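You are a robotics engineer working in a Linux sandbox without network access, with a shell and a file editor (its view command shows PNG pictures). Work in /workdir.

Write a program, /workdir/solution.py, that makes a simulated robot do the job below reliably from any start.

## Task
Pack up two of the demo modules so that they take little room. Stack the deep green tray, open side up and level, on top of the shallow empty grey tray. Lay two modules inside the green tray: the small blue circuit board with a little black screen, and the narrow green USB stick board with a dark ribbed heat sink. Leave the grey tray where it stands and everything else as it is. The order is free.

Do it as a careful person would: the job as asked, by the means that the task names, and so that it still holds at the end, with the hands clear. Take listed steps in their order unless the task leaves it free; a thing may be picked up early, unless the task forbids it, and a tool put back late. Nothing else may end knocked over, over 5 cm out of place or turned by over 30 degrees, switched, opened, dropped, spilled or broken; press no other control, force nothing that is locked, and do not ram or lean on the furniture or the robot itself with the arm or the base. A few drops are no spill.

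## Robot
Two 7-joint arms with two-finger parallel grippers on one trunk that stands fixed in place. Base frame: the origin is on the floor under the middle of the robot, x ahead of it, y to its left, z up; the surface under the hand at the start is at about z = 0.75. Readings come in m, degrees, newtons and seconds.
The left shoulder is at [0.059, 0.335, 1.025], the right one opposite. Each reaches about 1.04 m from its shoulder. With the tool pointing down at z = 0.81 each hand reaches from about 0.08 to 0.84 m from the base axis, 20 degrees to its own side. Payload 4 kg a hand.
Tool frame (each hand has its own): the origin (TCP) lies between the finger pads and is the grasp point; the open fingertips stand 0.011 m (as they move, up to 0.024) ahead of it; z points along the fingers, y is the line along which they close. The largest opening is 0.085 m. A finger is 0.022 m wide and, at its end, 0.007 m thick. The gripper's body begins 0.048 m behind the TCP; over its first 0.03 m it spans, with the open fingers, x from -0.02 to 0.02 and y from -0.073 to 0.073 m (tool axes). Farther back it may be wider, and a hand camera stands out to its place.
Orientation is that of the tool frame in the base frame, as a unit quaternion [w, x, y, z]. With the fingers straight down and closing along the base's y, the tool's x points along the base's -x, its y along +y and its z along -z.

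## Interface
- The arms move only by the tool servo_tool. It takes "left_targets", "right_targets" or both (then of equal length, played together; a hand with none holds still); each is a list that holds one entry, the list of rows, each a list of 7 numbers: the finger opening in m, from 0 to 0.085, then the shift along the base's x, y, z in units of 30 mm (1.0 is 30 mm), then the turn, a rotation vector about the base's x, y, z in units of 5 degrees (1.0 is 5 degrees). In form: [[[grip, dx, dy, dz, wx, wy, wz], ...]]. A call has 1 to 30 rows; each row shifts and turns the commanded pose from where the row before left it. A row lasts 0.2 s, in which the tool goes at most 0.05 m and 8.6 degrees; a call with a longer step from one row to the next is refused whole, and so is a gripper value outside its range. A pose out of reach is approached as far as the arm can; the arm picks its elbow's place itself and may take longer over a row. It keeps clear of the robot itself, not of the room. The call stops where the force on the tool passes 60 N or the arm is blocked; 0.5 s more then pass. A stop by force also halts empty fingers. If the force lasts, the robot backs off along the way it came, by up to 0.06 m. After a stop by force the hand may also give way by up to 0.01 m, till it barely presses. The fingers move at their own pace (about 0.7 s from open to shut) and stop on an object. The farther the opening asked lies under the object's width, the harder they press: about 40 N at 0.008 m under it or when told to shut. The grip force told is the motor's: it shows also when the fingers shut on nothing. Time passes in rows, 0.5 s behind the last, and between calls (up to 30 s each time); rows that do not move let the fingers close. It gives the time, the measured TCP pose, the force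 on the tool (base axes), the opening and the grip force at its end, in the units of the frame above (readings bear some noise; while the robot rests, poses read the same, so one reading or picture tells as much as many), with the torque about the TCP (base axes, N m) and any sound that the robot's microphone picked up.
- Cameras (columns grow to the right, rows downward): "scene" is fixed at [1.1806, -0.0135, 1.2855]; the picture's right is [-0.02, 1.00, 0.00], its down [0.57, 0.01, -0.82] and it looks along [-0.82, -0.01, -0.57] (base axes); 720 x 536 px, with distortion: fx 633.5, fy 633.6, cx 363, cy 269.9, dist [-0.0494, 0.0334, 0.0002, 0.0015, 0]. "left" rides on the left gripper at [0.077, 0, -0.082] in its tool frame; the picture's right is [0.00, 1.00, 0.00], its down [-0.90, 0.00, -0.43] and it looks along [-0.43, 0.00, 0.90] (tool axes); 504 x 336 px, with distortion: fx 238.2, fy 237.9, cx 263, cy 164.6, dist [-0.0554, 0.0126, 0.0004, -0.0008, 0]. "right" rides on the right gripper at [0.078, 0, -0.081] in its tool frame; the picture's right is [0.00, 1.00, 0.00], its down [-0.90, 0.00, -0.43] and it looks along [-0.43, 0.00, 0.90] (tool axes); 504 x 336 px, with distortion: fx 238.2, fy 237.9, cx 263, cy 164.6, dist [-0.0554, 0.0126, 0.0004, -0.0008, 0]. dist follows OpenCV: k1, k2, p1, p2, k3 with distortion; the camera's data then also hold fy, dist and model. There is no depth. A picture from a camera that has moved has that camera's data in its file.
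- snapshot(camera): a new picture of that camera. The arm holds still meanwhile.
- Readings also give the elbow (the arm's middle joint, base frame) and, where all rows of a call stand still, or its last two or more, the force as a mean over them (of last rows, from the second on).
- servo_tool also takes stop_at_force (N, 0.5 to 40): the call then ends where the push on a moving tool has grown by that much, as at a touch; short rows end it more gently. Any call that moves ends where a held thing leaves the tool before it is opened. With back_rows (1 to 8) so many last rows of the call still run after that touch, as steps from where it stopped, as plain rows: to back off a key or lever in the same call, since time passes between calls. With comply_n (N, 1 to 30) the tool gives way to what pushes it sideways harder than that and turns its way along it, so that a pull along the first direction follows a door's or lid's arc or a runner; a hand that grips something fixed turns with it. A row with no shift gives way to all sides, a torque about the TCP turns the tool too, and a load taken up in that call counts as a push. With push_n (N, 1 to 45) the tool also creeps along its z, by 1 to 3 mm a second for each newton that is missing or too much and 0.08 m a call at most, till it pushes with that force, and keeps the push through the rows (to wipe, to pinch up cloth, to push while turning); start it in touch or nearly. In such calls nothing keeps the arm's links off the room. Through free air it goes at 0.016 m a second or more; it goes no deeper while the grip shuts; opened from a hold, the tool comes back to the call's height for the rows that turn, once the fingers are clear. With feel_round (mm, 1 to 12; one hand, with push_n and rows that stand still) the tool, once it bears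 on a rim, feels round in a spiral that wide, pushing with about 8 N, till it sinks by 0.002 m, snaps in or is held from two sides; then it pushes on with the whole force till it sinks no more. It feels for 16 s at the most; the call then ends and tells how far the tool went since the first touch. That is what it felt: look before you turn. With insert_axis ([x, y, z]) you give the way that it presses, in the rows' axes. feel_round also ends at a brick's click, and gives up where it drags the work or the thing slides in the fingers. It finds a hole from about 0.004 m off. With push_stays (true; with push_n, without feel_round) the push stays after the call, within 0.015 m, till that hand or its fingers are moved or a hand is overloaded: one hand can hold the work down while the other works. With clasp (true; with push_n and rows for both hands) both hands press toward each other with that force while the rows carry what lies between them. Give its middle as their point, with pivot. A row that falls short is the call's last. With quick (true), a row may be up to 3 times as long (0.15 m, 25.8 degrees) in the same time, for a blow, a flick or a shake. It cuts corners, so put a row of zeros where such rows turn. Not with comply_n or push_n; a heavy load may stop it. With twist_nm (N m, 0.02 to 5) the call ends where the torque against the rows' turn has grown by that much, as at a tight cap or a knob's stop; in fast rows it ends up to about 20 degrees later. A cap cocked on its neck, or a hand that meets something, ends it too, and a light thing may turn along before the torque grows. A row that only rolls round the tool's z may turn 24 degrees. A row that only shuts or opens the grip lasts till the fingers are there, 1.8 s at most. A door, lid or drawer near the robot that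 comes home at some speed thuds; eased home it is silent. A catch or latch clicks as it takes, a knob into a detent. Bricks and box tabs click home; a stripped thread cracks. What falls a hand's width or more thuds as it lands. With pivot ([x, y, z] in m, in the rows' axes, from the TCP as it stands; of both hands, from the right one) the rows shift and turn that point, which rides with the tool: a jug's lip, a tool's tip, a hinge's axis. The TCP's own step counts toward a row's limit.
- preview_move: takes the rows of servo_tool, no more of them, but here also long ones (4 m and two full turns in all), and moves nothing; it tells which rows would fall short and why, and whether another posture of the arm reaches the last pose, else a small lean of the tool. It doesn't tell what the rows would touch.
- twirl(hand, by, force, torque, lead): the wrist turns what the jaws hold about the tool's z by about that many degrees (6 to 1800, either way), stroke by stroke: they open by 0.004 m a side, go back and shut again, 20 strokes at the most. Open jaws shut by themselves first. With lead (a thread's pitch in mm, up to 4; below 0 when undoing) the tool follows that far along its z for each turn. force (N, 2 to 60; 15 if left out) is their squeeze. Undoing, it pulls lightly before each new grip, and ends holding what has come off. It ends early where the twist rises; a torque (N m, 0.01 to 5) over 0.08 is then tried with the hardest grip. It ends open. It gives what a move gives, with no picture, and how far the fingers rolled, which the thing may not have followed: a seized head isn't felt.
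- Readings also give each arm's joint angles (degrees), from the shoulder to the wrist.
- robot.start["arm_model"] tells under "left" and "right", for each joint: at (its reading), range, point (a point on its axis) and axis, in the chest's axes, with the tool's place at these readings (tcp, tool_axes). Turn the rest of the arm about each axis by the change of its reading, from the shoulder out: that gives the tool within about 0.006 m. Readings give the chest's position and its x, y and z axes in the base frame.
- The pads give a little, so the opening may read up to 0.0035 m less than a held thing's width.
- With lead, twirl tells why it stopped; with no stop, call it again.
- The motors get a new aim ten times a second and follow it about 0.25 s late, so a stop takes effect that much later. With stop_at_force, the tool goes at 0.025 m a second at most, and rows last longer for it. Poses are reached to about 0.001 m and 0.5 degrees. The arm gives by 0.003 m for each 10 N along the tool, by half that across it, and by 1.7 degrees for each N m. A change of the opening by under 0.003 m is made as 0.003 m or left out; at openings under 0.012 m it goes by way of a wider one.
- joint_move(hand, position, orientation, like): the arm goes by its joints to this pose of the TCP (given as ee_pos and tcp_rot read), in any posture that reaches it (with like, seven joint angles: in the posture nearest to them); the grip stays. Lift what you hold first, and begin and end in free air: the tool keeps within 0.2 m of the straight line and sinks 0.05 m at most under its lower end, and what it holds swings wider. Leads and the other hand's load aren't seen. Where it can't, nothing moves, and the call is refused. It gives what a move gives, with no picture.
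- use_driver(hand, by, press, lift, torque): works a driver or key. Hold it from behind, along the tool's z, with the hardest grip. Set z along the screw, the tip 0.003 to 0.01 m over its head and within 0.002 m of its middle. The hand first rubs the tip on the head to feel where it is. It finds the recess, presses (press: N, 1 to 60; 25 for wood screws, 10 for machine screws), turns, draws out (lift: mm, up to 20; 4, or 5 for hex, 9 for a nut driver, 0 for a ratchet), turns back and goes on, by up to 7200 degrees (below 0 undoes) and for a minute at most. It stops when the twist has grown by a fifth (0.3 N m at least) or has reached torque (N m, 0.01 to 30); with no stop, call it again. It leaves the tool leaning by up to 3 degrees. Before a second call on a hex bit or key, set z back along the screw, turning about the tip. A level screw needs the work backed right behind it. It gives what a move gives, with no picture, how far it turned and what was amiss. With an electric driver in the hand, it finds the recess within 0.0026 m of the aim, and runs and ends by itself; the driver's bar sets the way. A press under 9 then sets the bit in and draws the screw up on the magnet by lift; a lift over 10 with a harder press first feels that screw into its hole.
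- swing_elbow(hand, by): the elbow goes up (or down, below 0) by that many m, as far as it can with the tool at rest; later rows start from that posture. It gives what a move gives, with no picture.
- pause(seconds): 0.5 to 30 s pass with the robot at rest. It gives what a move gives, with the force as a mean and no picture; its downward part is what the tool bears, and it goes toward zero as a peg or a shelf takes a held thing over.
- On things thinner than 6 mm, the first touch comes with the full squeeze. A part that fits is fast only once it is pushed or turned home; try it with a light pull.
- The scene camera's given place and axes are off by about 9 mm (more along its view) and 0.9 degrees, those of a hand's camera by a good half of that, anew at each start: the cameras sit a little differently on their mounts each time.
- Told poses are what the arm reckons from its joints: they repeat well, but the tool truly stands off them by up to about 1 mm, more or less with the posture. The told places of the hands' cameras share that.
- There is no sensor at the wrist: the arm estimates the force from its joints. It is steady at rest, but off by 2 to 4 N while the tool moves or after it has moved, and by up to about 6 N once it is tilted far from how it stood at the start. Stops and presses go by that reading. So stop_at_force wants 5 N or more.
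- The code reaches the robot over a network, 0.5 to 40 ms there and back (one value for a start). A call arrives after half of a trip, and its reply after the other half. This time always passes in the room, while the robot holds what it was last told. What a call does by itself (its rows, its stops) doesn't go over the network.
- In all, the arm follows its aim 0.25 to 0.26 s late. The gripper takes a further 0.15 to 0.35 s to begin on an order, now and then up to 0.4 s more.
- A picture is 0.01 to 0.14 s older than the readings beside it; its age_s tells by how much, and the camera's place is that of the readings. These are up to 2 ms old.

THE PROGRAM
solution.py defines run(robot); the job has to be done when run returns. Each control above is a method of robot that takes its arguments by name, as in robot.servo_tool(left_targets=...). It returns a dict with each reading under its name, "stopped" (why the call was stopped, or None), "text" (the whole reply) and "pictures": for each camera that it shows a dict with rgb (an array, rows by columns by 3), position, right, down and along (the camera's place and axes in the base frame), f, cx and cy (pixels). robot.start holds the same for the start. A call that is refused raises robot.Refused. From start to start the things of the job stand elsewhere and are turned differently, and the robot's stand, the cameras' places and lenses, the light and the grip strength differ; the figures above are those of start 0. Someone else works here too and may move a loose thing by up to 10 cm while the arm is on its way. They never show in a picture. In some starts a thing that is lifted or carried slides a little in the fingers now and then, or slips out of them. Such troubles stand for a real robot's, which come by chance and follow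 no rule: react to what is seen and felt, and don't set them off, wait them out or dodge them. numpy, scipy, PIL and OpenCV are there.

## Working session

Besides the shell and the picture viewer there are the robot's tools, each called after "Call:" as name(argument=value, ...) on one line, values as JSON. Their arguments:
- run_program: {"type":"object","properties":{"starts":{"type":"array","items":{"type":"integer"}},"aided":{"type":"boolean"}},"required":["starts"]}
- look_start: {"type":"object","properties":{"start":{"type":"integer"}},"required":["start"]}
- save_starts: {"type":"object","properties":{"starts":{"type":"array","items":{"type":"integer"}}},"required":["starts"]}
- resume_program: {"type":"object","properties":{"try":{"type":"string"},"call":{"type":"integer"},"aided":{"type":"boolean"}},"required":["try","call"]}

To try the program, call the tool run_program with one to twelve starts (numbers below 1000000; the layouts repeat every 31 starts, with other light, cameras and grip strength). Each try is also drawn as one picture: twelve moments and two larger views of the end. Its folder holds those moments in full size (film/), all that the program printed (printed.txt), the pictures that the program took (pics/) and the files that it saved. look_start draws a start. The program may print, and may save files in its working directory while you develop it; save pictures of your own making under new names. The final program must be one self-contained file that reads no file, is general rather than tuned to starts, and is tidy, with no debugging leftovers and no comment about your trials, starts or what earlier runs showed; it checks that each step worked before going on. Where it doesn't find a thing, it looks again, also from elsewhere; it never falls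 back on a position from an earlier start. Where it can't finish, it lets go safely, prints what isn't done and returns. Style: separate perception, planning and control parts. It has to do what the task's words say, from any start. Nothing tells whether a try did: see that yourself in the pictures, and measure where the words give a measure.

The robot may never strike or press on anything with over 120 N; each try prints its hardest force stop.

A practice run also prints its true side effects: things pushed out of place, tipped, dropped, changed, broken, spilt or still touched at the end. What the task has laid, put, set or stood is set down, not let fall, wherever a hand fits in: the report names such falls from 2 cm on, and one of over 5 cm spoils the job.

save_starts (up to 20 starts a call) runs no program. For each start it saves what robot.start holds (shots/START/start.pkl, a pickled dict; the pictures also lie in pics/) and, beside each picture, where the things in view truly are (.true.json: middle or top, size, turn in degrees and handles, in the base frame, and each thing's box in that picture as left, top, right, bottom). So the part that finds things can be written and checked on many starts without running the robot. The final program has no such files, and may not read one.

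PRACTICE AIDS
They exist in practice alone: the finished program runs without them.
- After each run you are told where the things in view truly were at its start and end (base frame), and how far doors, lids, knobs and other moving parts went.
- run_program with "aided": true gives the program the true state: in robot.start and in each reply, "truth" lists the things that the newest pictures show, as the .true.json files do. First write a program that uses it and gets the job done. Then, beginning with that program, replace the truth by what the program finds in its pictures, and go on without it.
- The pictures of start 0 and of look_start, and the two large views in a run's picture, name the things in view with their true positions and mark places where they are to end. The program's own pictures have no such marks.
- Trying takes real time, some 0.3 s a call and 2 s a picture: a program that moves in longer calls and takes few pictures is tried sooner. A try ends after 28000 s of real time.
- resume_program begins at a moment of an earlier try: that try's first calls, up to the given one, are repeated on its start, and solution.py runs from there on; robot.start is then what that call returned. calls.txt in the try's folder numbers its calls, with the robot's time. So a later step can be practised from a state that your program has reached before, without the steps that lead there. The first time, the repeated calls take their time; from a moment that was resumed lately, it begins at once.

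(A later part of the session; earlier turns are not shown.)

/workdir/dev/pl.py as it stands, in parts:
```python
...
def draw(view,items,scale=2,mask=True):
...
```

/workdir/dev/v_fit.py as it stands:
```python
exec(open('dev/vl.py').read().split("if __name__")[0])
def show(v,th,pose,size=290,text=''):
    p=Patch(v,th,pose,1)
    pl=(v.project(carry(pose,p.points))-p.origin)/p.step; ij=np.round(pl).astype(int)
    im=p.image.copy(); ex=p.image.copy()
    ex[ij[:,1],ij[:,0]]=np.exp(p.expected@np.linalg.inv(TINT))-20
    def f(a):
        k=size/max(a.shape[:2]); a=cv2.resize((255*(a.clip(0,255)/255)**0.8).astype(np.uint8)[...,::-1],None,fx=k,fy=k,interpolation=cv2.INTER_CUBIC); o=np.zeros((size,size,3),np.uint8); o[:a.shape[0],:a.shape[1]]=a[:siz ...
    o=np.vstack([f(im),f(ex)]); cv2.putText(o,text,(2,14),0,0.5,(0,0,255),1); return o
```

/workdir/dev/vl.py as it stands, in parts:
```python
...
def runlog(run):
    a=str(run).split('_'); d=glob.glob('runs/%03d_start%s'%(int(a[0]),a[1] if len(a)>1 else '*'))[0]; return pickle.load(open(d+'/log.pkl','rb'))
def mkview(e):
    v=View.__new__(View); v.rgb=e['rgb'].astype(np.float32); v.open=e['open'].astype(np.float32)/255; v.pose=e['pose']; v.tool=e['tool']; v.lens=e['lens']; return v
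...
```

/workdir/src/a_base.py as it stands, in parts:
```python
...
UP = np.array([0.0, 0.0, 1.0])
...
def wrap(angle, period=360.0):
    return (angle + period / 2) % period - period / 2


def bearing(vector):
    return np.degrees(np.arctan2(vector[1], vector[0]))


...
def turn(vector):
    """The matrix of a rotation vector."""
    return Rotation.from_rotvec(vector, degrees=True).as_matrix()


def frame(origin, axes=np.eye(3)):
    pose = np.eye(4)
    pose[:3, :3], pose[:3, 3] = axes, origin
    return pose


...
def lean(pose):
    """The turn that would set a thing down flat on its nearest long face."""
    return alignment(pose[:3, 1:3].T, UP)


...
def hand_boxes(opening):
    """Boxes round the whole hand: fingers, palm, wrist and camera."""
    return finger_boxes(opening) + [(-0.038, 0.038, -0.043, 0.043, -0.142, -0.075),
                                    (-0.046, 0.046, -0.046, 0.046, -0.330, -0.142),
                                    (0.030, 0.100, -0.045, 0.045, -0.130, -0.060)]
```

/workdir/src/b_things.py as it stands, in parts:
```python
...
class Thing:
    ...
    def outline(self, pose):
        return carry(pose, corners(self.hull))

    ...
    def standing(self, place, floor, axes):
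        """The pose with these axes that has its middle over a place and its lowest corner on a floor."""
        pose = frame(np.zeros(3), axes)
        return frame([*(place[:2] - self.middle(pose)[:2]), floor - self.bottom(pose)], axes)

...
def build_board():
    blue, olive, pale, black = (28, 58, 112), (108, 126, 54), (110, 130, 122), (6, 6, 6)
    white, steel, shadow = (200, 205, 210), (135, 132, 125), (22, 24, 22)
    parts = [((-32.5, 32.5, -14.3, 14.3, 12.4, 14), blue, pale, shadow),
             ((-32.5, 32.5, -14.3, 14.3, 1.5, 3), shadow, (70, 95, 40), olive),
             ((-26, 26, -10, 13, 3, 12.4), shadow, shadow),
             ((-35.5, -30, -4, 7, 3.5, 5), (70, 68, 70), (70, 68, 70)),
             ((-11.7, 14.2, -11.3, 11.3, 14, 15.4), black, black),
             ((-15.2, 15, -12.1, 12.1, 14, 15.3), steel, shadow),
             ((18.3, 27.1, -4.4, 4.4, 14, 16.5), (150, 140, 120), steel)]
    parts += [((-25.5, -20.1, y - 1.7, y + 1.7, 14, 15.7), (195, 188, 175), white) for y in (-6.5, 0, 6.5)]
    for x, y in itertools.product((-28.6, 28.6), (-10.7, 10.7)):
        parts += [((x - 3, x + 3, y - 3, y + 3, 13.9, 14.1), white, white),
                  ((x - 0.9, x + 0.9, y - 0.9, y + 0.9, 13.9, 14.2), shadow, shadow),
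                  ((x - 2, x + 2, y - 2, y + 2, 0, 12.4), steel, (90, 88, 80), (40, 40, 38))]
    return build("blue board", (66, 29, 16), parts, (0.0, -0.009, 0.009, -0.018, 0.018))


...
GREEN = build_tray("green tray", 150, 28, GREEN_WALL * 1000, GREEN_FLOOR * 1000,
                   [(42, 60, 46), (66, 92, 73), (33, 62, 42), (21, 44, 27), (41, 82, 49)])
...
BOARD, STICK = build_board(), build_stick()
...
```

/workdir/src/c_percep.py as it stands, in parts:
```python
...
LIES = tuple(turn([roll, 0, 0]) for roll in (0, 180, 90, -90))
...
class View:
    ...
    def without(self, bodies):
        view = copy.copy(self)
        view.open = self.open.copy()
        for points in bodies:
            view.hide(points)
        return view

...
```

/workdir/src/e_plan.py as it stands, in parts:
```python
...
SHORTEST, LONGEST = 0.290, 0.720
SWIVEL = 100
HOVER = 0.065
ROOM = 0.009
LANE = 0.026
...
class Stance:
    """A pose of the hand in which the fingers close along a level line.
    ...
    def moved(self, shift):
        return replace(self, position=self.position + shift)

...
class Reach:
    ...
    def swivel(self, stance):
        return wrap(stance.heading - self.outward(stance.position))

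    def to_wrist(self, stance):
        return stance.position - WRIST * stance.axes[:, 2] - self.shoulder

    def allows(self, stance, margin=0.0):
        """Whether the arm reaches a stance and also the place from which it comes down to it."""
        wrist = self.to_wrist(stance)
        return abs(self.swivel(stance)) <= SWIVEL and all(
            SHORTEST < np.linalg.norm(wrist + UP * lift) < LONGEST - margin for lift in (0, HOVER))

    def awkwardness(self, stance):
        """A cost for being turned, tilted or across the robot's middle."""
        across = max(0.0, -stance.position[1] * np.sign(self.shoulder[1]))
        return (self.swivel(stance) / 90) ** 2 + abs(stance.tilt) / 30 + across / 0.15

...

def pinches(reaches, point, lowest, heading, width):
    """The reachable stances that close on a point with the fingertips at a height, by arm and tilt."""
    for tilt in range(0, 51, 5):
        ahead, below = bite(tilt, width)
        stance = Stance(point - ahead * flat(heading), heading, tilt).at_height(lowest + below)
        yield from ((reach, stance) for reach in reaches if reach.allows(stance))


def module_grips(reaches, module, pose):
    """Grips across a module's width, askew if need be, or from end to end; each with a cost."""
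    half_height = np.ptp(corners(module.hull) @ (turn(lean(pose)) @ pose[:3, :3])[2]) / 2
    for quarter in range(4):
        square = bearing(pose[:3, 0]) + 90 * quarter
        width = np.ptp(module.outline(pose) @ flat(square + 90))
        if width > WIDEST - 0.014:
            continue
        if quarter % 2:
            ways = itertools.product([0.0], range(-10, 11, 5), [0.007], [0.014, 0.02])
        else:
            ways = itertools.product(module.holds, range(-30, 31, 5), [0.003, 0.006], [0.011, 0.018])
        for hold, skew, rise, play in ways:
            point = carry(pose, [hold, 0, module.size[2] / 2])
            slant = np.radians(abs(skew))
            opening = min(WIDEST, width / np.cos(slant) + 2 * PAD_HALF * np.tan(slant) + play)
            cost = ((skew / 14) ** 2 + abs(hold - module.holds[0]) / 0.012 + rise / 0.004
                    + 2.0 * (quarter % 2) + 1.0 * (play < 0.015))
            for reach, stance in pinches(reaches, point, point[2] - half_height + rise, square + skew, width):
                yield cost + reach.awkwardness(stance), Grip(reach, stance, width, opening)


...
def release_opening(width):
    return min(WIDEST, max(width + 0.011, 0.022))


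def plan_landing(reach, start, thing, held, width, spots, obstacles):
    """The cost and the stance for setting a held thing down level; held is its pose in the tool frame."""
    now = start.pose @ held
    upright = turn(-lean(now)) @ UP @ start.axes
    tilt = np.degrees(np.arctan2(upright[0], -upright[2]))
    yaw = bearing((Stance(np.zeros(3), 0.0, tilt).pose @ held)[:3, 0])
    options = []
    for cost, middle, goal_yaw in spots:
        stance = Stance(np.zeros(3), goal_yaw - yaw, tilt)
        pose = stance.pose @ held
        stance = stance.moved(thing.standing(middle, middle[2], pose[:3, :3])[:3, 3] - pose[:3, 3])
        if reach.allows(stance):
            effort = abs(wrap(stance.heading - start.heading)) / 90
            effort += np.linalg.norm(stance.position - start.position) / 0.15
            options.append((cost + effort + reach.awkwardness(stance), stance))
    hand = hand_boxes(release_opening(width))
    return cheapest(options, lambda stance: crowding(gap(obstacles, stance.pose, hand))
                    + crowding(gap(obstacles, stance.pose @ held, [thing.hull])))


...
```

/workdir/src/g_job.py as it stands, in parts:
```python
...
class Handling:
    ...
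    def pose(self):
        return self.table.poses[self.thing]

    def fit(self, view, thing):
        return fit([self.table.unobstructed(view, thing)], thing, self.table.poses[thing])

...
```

```bash
cd /workdir; sed -n 16,200p runs/016_start16/log.txt | grep -v "confirm\|fingers" | cut -c1-130
```

```text
 42  61.5    fit close board q0.90 s0.91 d1 (927 177 758) y-63 l0 E(3 -1 -1)-0 T0
 46  75.2   lowered 0.3 F[-3.4, 2.0, 0.8] 
 50  84.9  inspect green (586 -58 764)
 52  89.1    measure 1 green q0.95 s1.00 (586 -58 764) y30 l0 E(-2 0 0)0 T0
 62  95.0    measure 6 green q0.94 s1.00 (586 -58 764) y30 l0 E(-2 0 0)0 T0
 62  95.0    measure 6 board q0.71 s0.83 (579 -60 766) y126 l90 E(-1 -0 -1)1 T90
 62  95.0    measure 6 board q0.70 s0.84 (579 -61 766) y-54 l90 E(-1 -1 -1)-179 T90
 62  95.0    measure 6 board q0.71 s0.83 (579 -60 766) y126 l90 E(-1 -0 -1)1 T90
 62  95.0    measure 6 board q0.70 s0.84 (579 -61 766) y-54 l90 E(-1 -1 -1)-179 T90
 62  95.0    measure 6 stick q0.79 s0.78 (618 157 758) y89 l0 E(-1 -1 0)-1 T90
 62  95.0    measure 6 stick q0.79 s0.78 (618 156 758) y89 l0 E(-1 -2 0)-1 T90
 62  95.0 TRANSFER board
 62  95.0  inspect board (584 -59 760)
 74 110.9    measure 6 board q0.71 s0.84 (579 -60 766) y126 l90 E(-1 -0 -1)1 T90
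 74 110.9    measure 6 board q0.71 s0.84 (579 -60 766) y126 l90 E(-1 -0 -1)1 T90
 74 110.9    measure 6 board q0.71 s0.84 (579 -60 766) y-54 l90 E(-1 -0 -1)-179 T90
 74 110.9    measure 6 board q0.71 s0.84 (579 -60 766) y-54 l90 E(-1 -0 -1)-179 T90
 74 110.9  inspect board (584 51 760)
 86 124.8    measure 6 board q0.64 s0.83 (578 -59 766) y-55 l90 E(-2 1 -1)-180 T90
 86 124.8    measure 6 board q0.64 s0.83 (578 -59 766) y125 l90 E(-2 1 -1)0 T90
 86 124.8    measure 6 board q0.64 s0.84 (578 -59 766) y-55 l90 E(-2 1 -1)-180 T90
 86 124.8    measure 6 board q0.64 s0.83 (578 -59 766) y125 l90 E(-2 1 -1)0 T90
 86 124.8  inspect board (584 -169 760)
 98 137.2  inspect board (474 -59 760)
110 150.4  inspect board (694 -59 760)
122 163.3    measure 6 board q0.69 s0.87 (580 -60 766) y-54 l90 E(-0 -0 -1)-179 T90
122 163.3    measure 6 board q0.67 s0.87 (580 -60 766) y126 l90 E(-0 -0 -1)1 T90
122 163.3    measure 6 board q0.69 s0.87 (580 -60 766) y-54 l90 E(-0 -0 -1)-179 T90
122 163.3    measure 6 board q0.67 s0.87 (580 -60 766) y126 l90 E(-0 -0 -1)1 T90
139 210.4  glance rejected (569 -963 758) 
148 235.6  glance rejected (1060 586 758) 
150 238.2  glance rejected (948 576 758) 
156 256.7  glance rejected (835 541 758) 
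161 270.0  glance rejected (765 -712 758) 
161 270.0  inspect board (962 -221 758)
177 300.0  inspect board (659 -810 758)
189 313.0 PRINT Setback: the blue board is nowhere to be seen.
189 313.0  inspect green (586 -58 764)
191 326.5    measure 1 green q0.94 s1.00 (586 -57 764) y30 l0 E(-2 1 0)0 T0
201 333.7    measure 6 green q0.94 s1.00 (586 -58 764) y30 l0 E(-2 0 0)0 T0
201 333.7    measure 6 board q0.71 s0.83 (579 -60 766) y126 l90 E(-1 -0 -1)1 T90
201 333.7    measure 6 board q0.72 s0.84 (579 -60 766) y-54 l90 E(-1 -0 -1)-179 T90
201 333.7    measure 6 board q0.71 s0.83 (579 -60 766) y126 l90 E(-1 -0 -1)1 T90
201 333.7    measure 6 board q0.72 s0.84 (579 -60 766) y-54 l90 E(-1 -0 -1)-179 T90
201 333.7    measure 6 stick q0.79 s0.77 (618 157 758) y89 l0 E(-1 -1 0)-1 T90
201 333.7    measure 6 stick q0.79 s0.78 (618 157 758) y89 l0 E(-1 -1 0)-1 T90
201 333.7 TRANSFER stick
201 333.7  inspect stick (618 157 758)
204 349.3    measure 1 stick q0.96 s0.83 (622 158 758) y90 l0 E(3 -0 0)-0 T90
214 355.0    measure 6 stick q0.95 s0.85 (622 158 758) y90 l0 E(3 -0 0)-0 T90
214 355.0  grip left (622 139 777) h270 t0 w26 o44 sq0 gap20 
219 361.9 PRINT Setback: the USB stick board is not where it was.
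219 361.9  inspect green (586 -58 764)
222 366.0    measure 1 green q0.95 s1.00 (590 -60 764) y30 l0 E(2 -2 0)0 T0
232 371.7    measure 6 green q0.95 s1.00 (590 -60 764) y30 l0 E(2 -2 0)0 T0
232 371.7    measure 6 board q0.72 s0.84 (582 -63 766) y-54 l90 E(2 -3 -1)-179 T90
232 371.7    measure 6 board q0.72 s0.84 (582 -63 766) y126 l90 E(2 -3 -1)1 T90
232 371.7    measure 6 board q0.71 s0.84 (583 -63 766) y-54 l90 E(3 -3 -1)-179 T90
232 371.7    measure 6 board q0.72 s0.84 (582 -63 766) y126 l90 E(2 -3 -1)1 T90
232 371.7 TRANSFER stick
232 371.7  inspect stick (621 155 758)
234 380.4    measure 1 stick q0.90 s0.81 (675 206 758) y96 l0 E(3 -1 0)-0 T90
246 387.9    measure 6 stick q0.95 s0.85 (675 208 758) y96 l0 E(3 1 0)0 T90
246 387.9  grip left (677 189 777) h276 t0 w26 o44 sq0 gap20 
253 397.6   lowered -1.7 F[-2.2, 2.6, 2.5] 
257 399.6    fit close stick q0.64 s0.65 d5 (675 205 758) y92 l0 E(-0 -3 -1)-5 T90
257 399.6  route 2 level 37 to (575 -79 778) h-56 t0 [4s]
259 404.9    slide stick 0 (674 205 794) y92 l0 E(-1 -2 -0)-5 T90
259 404.9    fit bring green q0.00 s0.00 d0 (590 -60 764) y30 l0 E(2 -2 0)0 T0
259 404.9  route 2 level 37 to (575 -79 778) h-56 t0 [4s]
261 413.2    slide stick 2 (565 -65 794) y120 l1 E(0 -4 1)-4 T90
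261 413.2    fit bring green q0.93 s0.67 d3 (587 -59 764) y31 l0 E(-1 -1 0)1 T0
263 415.7    reply stopped in row 4 (left hand): the force on the tool changed by as much as was asked; the commanded pose now lie
263 415.7   lowered 33.3 F[-2.3, 2.4, 2.3] 
264 416.8    reply stopped in row 3 (left hand): the force on the tool changed by as much as was asked; the commanded pose now lie
264 416.8   lowered 33.2 F[-2.8, 3.1, 2.1] 
268 420.9  inspect green (590 -60 764)
270 422.5    measure 1 green q0.94 s0.84 (590 -60 764) y30 l0 E(2 -2 -0)0 T0
280 428.2    measure 6 green q0.94 s0.85 (590 -60 764) y30 l0 E(2 -2 0)0 T0
280 428.2    measure 6 board q0.75 s0.84 (584 -63 766) y-55 l90 E(2 -2 -1)-180 T90
280 428.2    measure 6 board q0.75 s0.84 (584 -63 766) y-55 l90 E(2 -2 -1)-180 T90
280 428.2    measure 6 board q0.75 s0.84 (584 -63 766) y125 l90 E(2 -2 -1)0 T90
280 428.2    measure 6 board q0.75 s0.84 (584 -63 766) y125 l90 E(2 -2 -1)0 T90
280 428.2 TRANSFER stick
280 428.2  inspect stick (564 -65 790)
284 441.8  inspect stick (663 -39 758)
291 459.0  inspect stick (528 -21 758)
293 463.9  inspect stick (621 6 758)
306 488.4  glance rejected (578 -948 758) 
308 493.3  glance rejected (902 -568 758) 
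311 501.5  inspect stick (987 52 758)
324 529.9 PRINT Setback: the USB stick board is nowhere to be seen.
324 529.9  inspect green (590 -60 764)
326 536.4    measure 1 green q0.95 s0.79 (586 -58 764) y30 l0 E(-2 0 -0)0 T0
336 542.1    measure 6 green q0.94 s0.82 (586 -58 764) y30 l0 E(-2 0 -0)0 T0
336 542.1    measure 6 board q0.75 s0.84 (580 -61 767) y-54 l90 E(-2 -0 -0)-179 T90
336 542.1    measure 6 board q0.75 s0.84 (580 -61 767) y-54 l90 E(-2 -0 -0)-179 T90
336 542.1    measure 6 board q0.75 s0.84 (580 -61 767) y126 l90 E(-2 0 -0)1 T90
336 542.1    measure 6 board q0.75 s0.84 (580 -61 767) y126 l90 E(-2 0 -0)1 T90
336 542.1    measure 6 board q0.75 s0.84 (580 -61 767) y-54 l90 E(-2 -0 -0)-179 T90
336 542.1 TRANSFER green
336 542.1  inspect grey (659 -307 756)
338 554.5    measure 1 grey q0.92 s1.00 (658 -308 756) y72 l0 E(-1 1 0)0 T0
348 560.7    measure 6 grey q0.91 s1.00 (658 -308 756) y72 l0 E(-1 1 0)0 T0
348 560.7  grip right (649 -21 781) h-60 t0 w3 o25 sq0 gap20 
355 570.9   lowered 1.2 F[0.1, -0.4, 0.2] 
359 573.1    fit close green q0.95 s0.34 d2 (586 -55 764) y30 l0 E(-2 2 -0)-0 T0
359 573.1  route 2 level 68 to (684 -238 794) h-17 t-0 
361 574.9    slide green 2 (586 -54 832) y30 l0 E(-3 3 -0)-0 T1
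361 574.9    fit bring grey q0.00 s0.00 d0 (658 -308 756) y72 l0 E(-1 1 0)0 T0
361 574.9  route 2 level 32 to (684 -238 796) h-17 t-0 
363 579.0    slide green 2 (659 -309 797) y72 l0 E(-4 1 -0)0 T1
363 579.0    fit bring grey q0.00 s0.00 d0 (658 -308 756) y72 l0 E(-1 1 0)0 T0
365 581.7   lowered 1.4 F[1.6, 0.0, -0.4] 
369 586.0  inspect green (661 -310 776)
371 587.6    measure 1 green q0.90 s0.87 (662 -309 776) y72 l0 E(-1 1 0)0 T0
381 593.3    measure 6 green q0.90 s0.88 (662 -309 776) y72 l0 E(-1 1 0)0 T0
381 593.3    measure 6 board q0.74 s0.84 (660 -316 779) y168 l90 E(-1 0 -0)1 T90
381 593.3    measure 6 board q0.74 s0.84 (660 -316 779) y-13 l90 E(-1 0 -0)-180 T90
381 593.3    measure 6 board q0.74 s0.84 (660 -316 779) y168 l90 E(-1 0 -0)1 T90
381 593.3    measure 6 board q0.74 s0.84 (660 -316 779) y168 l90 E(-1 0 -0)1 T90
381 593.3    measure 6 board q0.74 s0.84 (660 -316 779) y-13 l90 E(-1 0 -0)-180 T90
381 593.3 TRANSFER stick
381 593.3  inspect stick (656 -331 760)
393 608.1    measure 6 stick q0.95 s0.60 (630 -350 777) y-174 l90 E(-1 1 0)-180 T90
393 608.1    measure 6 stick q0.87 s0.59 (677 -341 777) y15 l90 E(46 10 0)9 T90
393 608.1    measure 6 stick q0.79 s0.60 (678 -344 777) y12 l90 E(47 7 0)6 T90
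393 608.1    measure 6 stick q0.70 s0.61 (630 -348 777) y178 l90 E(-1 3 0)172 T90
393 608.1  inspect green (662 -309 776)
395 614.8    measure 1 green q0.95 s0.82 (662 -309 776) y72 l0 E(-1 1 0)0 T0
405 620.6    measure 6 green q0.95 s0.83 (662 -309 776) y72 l0 E(-1 1 0)0 T0
405 620.6    measure 6 board q0.74 s0.84 (660 -316 779) y-13 l90 E(-1 -0 -0)-180 T90
405 620.6    measure 6 board q0.74 s0.84 (660 -316 779) y168 l90 E(-1 0 -0)1 T90
405 620.6    measure 6 board q0.74 s0.84 (660 -316 779) y-13 l90 E(-1 -0 -0)-180 T90
405 620.6    measure 6 board q0.74 s0.84 (660 -316 779) y168 l90 E(-1 0 -0)1 T90
405 620.6    measure 6 board q0.74 s0.84 (660 -316 779) y-13 l90 E(-1 -0 -0)-180 T90
405 620.6    measure 6 stick q0.94 s0.62 (630 -350 777) y-174 l90 E(-1 1 0)-180 T90
406 629.7 PRINT Done: both modules lie in the green tray, which stands on the grey tray.
406 629.7 END pics 180
```

View /workdir/runs/016_start16/film.png

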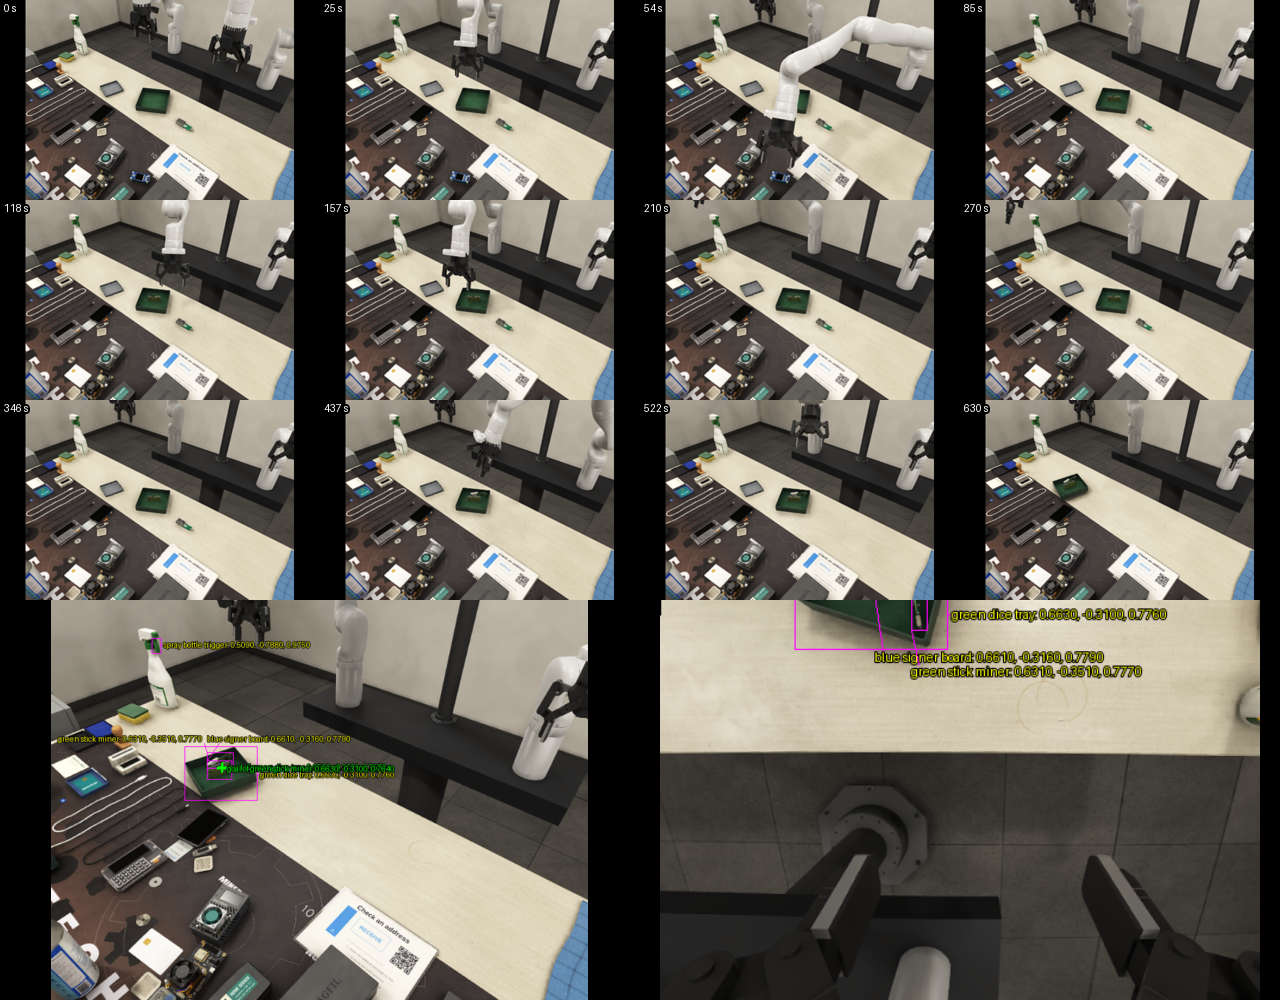

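```bash
cd /workdir; cat > /tmp/a.py <<'E'
exec(open('dev/v_fit.py').read())
L=runlog('16_16'); E={e['n']:e for e in L['views']}
ims=[]
for n in (52,64,112,270,326,395):
    v=mkview(E[n]); t=[t for t in E[n]['truth'] if t['name']=='blue signer board'][0]
    best=max((fit([v],BOARD,BOARD.standing(np.array(t['centre']),t['foot_top_z'][0],turn(UP*t['yaw'])@l)) for l in LIES[2:]),key=lambda s:s.quality)
    ims.append(show(v,BOARD,best.pose,230,'%d q%.2f r%.0f'%(n,best.quality,np.degrees(np.arctan2(best.pose[2,1],best.pose[2,2])))))
a=np.hstack(ims)
L2=runlog('14_16'); e=[e for e in L2['views'] if e['n']==92][0]
v=mkview(e); p=e['poses']['green']; s=fit([v.without([BOARD.outline(e['poses']['board'])])],GREEN,p)
b=np.hstack([draw(v,[(GREEN,p,(0,255,0)),(GREEN,s.pose,(0,0,255))],1.0),draw(mkview(E[270]),[],1.0,False)])
o=np.zeros((a.shape[0]+b.shape[0],a.shape[1],3),np.uint8); o[:a.shape[0]]=a; o[a.shape[0]:,:b.shape[1]]=b
cv2.imwrite('dev/m1.png',o)
E
python3 /tmp/a.py
```

```text
(no output)
```

View /workdir/dev/m1.png

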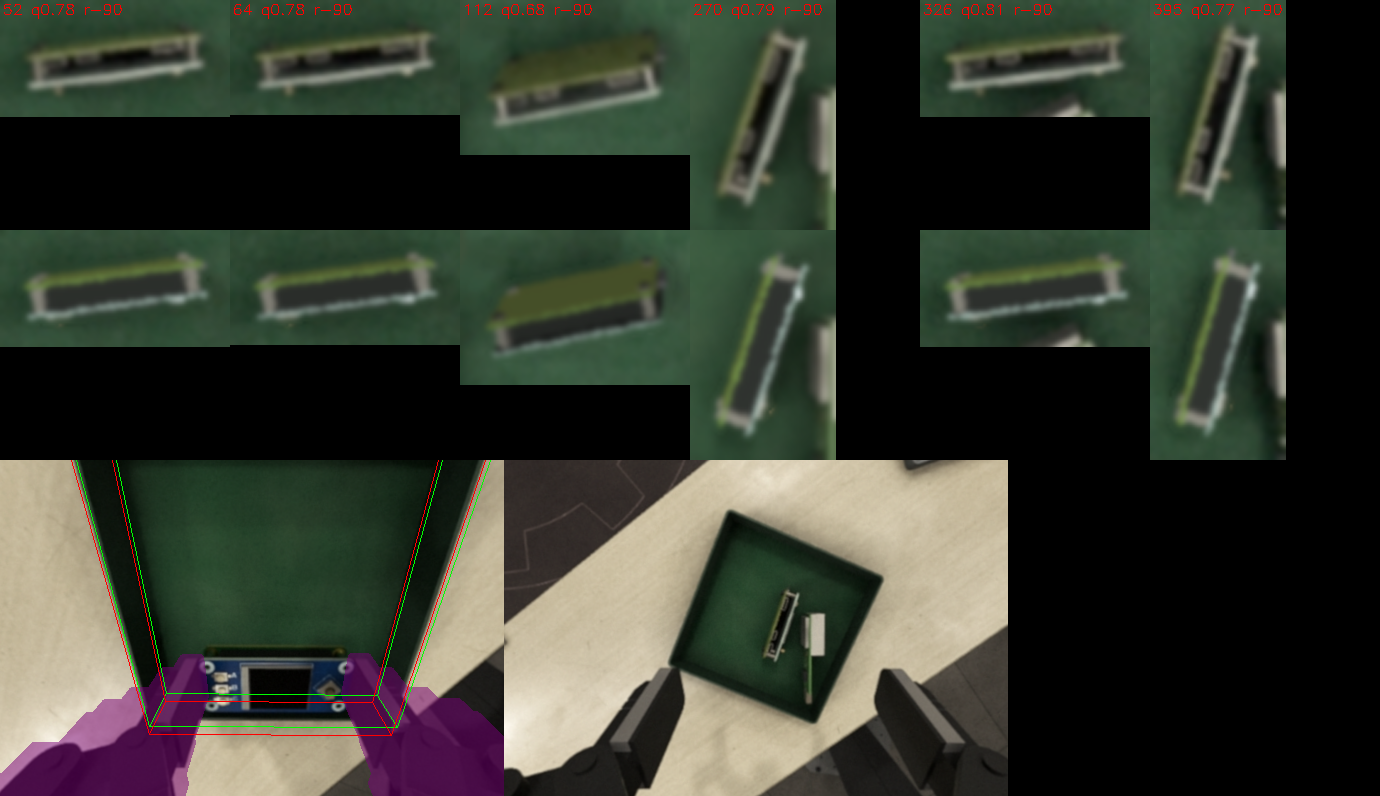

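```bash
cd /workdir; python3 - <<'E'
def rp(a,b):
    global s
    assert s.count(a)==1,(s.count(a),a)
    s=s.replace(a,b)
s=open('src/b_things.py').read()
rp("(110, 130, 122), (6, 6, 6)","(165, 175, 160), (6, 6, 6)")
rp("shadow = (200, 205, 210), (135, 132, 125), (22, 24, 22)","shadow = (200, 205, 210), (135, 132, 125), (16, 17, 15)")
rp("shadow, (70, 95, 40), olive)","shadow, (85, 100, 48), olive)")
rp('''    for x, y in itertools.product((-28.6, 28.6)''','''    parts += [((x - half, x + half, -14.5, -9, 3, 5.8), steel, (90, 88, 80))
              for x, half in ((-20, 5.5), (9, 3.8), (21.5, 3.8))]
    for x, y in itertools.product((-28.6, 28.6)''')
open('src/b_things.py','w').write(s)

s=open('src/e_plan.py').read()
rp("SWIVEL = 100\n","SWIVEL = 100\nTILTS = range(-25, 51, 5)\n")
rp('''        wrist = self.to_wrist(stance)
        return abs(self.swivel(stance)) <= SWIVEL and all(
            SHORTEST < np.linalg.norm(wrist + UP * lift) < LONGEST - margin for lift in (0, HOVER))
''','''        wrist, swivel = self.to_wrist(stance), self.swivel(stance)
        return abs(swivel) <= SWIVEL and stance.tilt * np.cos(np.radians(swivel)) > -15 and all(
            SHORTEST < np.linalg.norm(wrist + UP * lift) < LONGEST for lift in (0, HOVER))
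''')
rp("def allows(self, stance, margin=0.0):","def allows(self, stance):")
rp('''def pinches(reaches, point, lowest, heading, width):
    """The reachable stances that close on a point with the fingertips at a height, by arm and tilt."""
    for tilt in range(0, 51, 5):
''','''def turns_to_right(thing, pose):
    """How many quarter turns from screen up the board comes to lie if let go at a pose. Nothing else needs any."""
    return int(np.searchsorted([48, 108], np.degrees(np.arccos(np.clip(pose[2, 2], -1, 1))))) if thing is BOARD else 0


def pinches(reaches, point, lowest, heading, width, least_tilt=0):
    """The reachable stances that close on a point with the fingertips at a height, by arm and tilt."""
    for tilt in TILTS[TILTS.index(least_tilt):]:
''')
rp('''    for quarter in range(4):
        square =''','''    least_tilt = TILTS[0] if turns_to_right(module, pose) else 0
    for quarter in range(4):
        square =''')
rp('''            for reach, stance in pinches(reaches, point, point[2] - half_height + rise, square + skew, width):
''','''            lowest = point[2] - half_height + rise
            for reach, stance in pinches(reaches, point, lowest, square + skew, width, least_tilt):
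''')
i=s.index("def plan_landing("); j=s.index("    hand = hand_boxes(release_opening(width))")
s=s[:i]+'''def landing_tilts(start, thing, held):
    """Tilts for setting a held thing down, each with a cost; held is its pose in the tool frame.

    One tilt lays it on its nearest face. A board held from end to end may also be rolled toward screen up.
    """
    upright = turn(-lean(start.pose @ held)) @ UP @ start.axes
    level = np.clip(np.degrees(np.arctan2(upright[0], -upright[2])), TILTS[0], TILTS[-1] + 5)
    rollable = abs(held[1, 0]) > 0.9 and turns_to_right(thing, Stance(np.zeros(3), 0.0, level).pose @ held)
    for tilt in [level, *(TILTS[::5] if rollable or thing is BOARD and level > TILTS[-1] else ())]:
        pose = Stance(np.zeros(3), 0.0, tilt).pose @ held
        yield 40.0 * turns_to_right(thing, pose) + np.linalg.norm(lean(pose)) / 15, tilt, bearing(pose[:3, 0])


def plan_landing(reach, start, thing, held, width, spots, obstacles):
    """The cost and the stance for setting a held thing down on one of some spots."""
    options = []
    for (tilt_cost, tilt, yaw), (cost, middle, goal_yaw) in itertools.product(landing_tilts(start, thing, held), spots):
        stance = Stance(np.zeros(3), goal_yaw - yaw, tilt)
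        pose = stance.pose @ held
        stance = stance.moved(thing.standing(middle, middle[2], pose[:3, :3])[:3, 3] - pose[:3, 3])
        if reach.allows(stance):
            effort = abs(wrap(stance.heading - start.heading)) / 90
            effort += np.linalg.norm(stance.position - start.position) / 0.15
            options.append((tilt_cost + cost + effort + reach.awkwardness(stance), stance))
'''+s[j:]
open('src/e_plan.py','w').write(s)
E
cat dev/t_plan.py | head -60
```

```text
exec(open('dev/pl.py').read())
import json
for n in range(31):
    st=pickle.load(open('shots/%d/start.pkl'%n,'rb')); T={}
    for f in glob.glob('shots/%d/**/*.true.json'%n,recursive=True):
        j=json.load(open(f)); j=j if isinstance(j,list) else j.get('things',j.get('truth'))
        T.update(true_poses(j))
    if len(T)<4: print(n,'missing',[t.name for t in THINGS if t not in T]); continue
    R=[Reach(h,np.add(st['arm_model'][h]['point'][1],st['chest position'])) for h in ('left','right')]
    tb=Table(); tb.poses=T; out=[]
    for th in (BOARD,STICK,GREEN):
        t0=time.time()
        load_=[th]+([*MODULES] if th is GREEN else []); ign=(GREY,) if th is GREEN else ()
        g=plan_grip(R,th,T[th],tb.spots(th),tb.obstacles(th),tb.obstacles(*load_,*ign),[])
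        if g is None: out.append('NONE'); continue
        held=inverse(g.stance.pose)@g.squared(th,T[th])
        c,l=plan_landing(g.reach,g.stance,th,held,g.width,tb.spots(th),tb.obstacles(*load_,*ign))
        r=plan_route(g.reach,g.stance,l,th,held,g.width,tb.obstacles(*load_))
        tb.dummy=0; ch=(l.pose@held)@inverse(T[th])
        if th is GREEN:
            for m in MODULES: T[m]=ch@T[m]
        T[th]=l.pose@held
        out.append('%s w%2.0f o%2.0f sk%3d t%2d sw%4.0f>%4.0f c%.1f r%d/%2.0f %.0fs'%(g.reach.side[0],g.width*1000,g.opening*1000,g.skew,g.stance.tilt,g.reach.swivel(g.stance),g.reach.swivel(l),c,len(r),(th.bottom(r[0].pose@held)-TABLE)*1000,time.time()-t0))
    print('%2d'%n,' | '.join(out),tb.undone())
```

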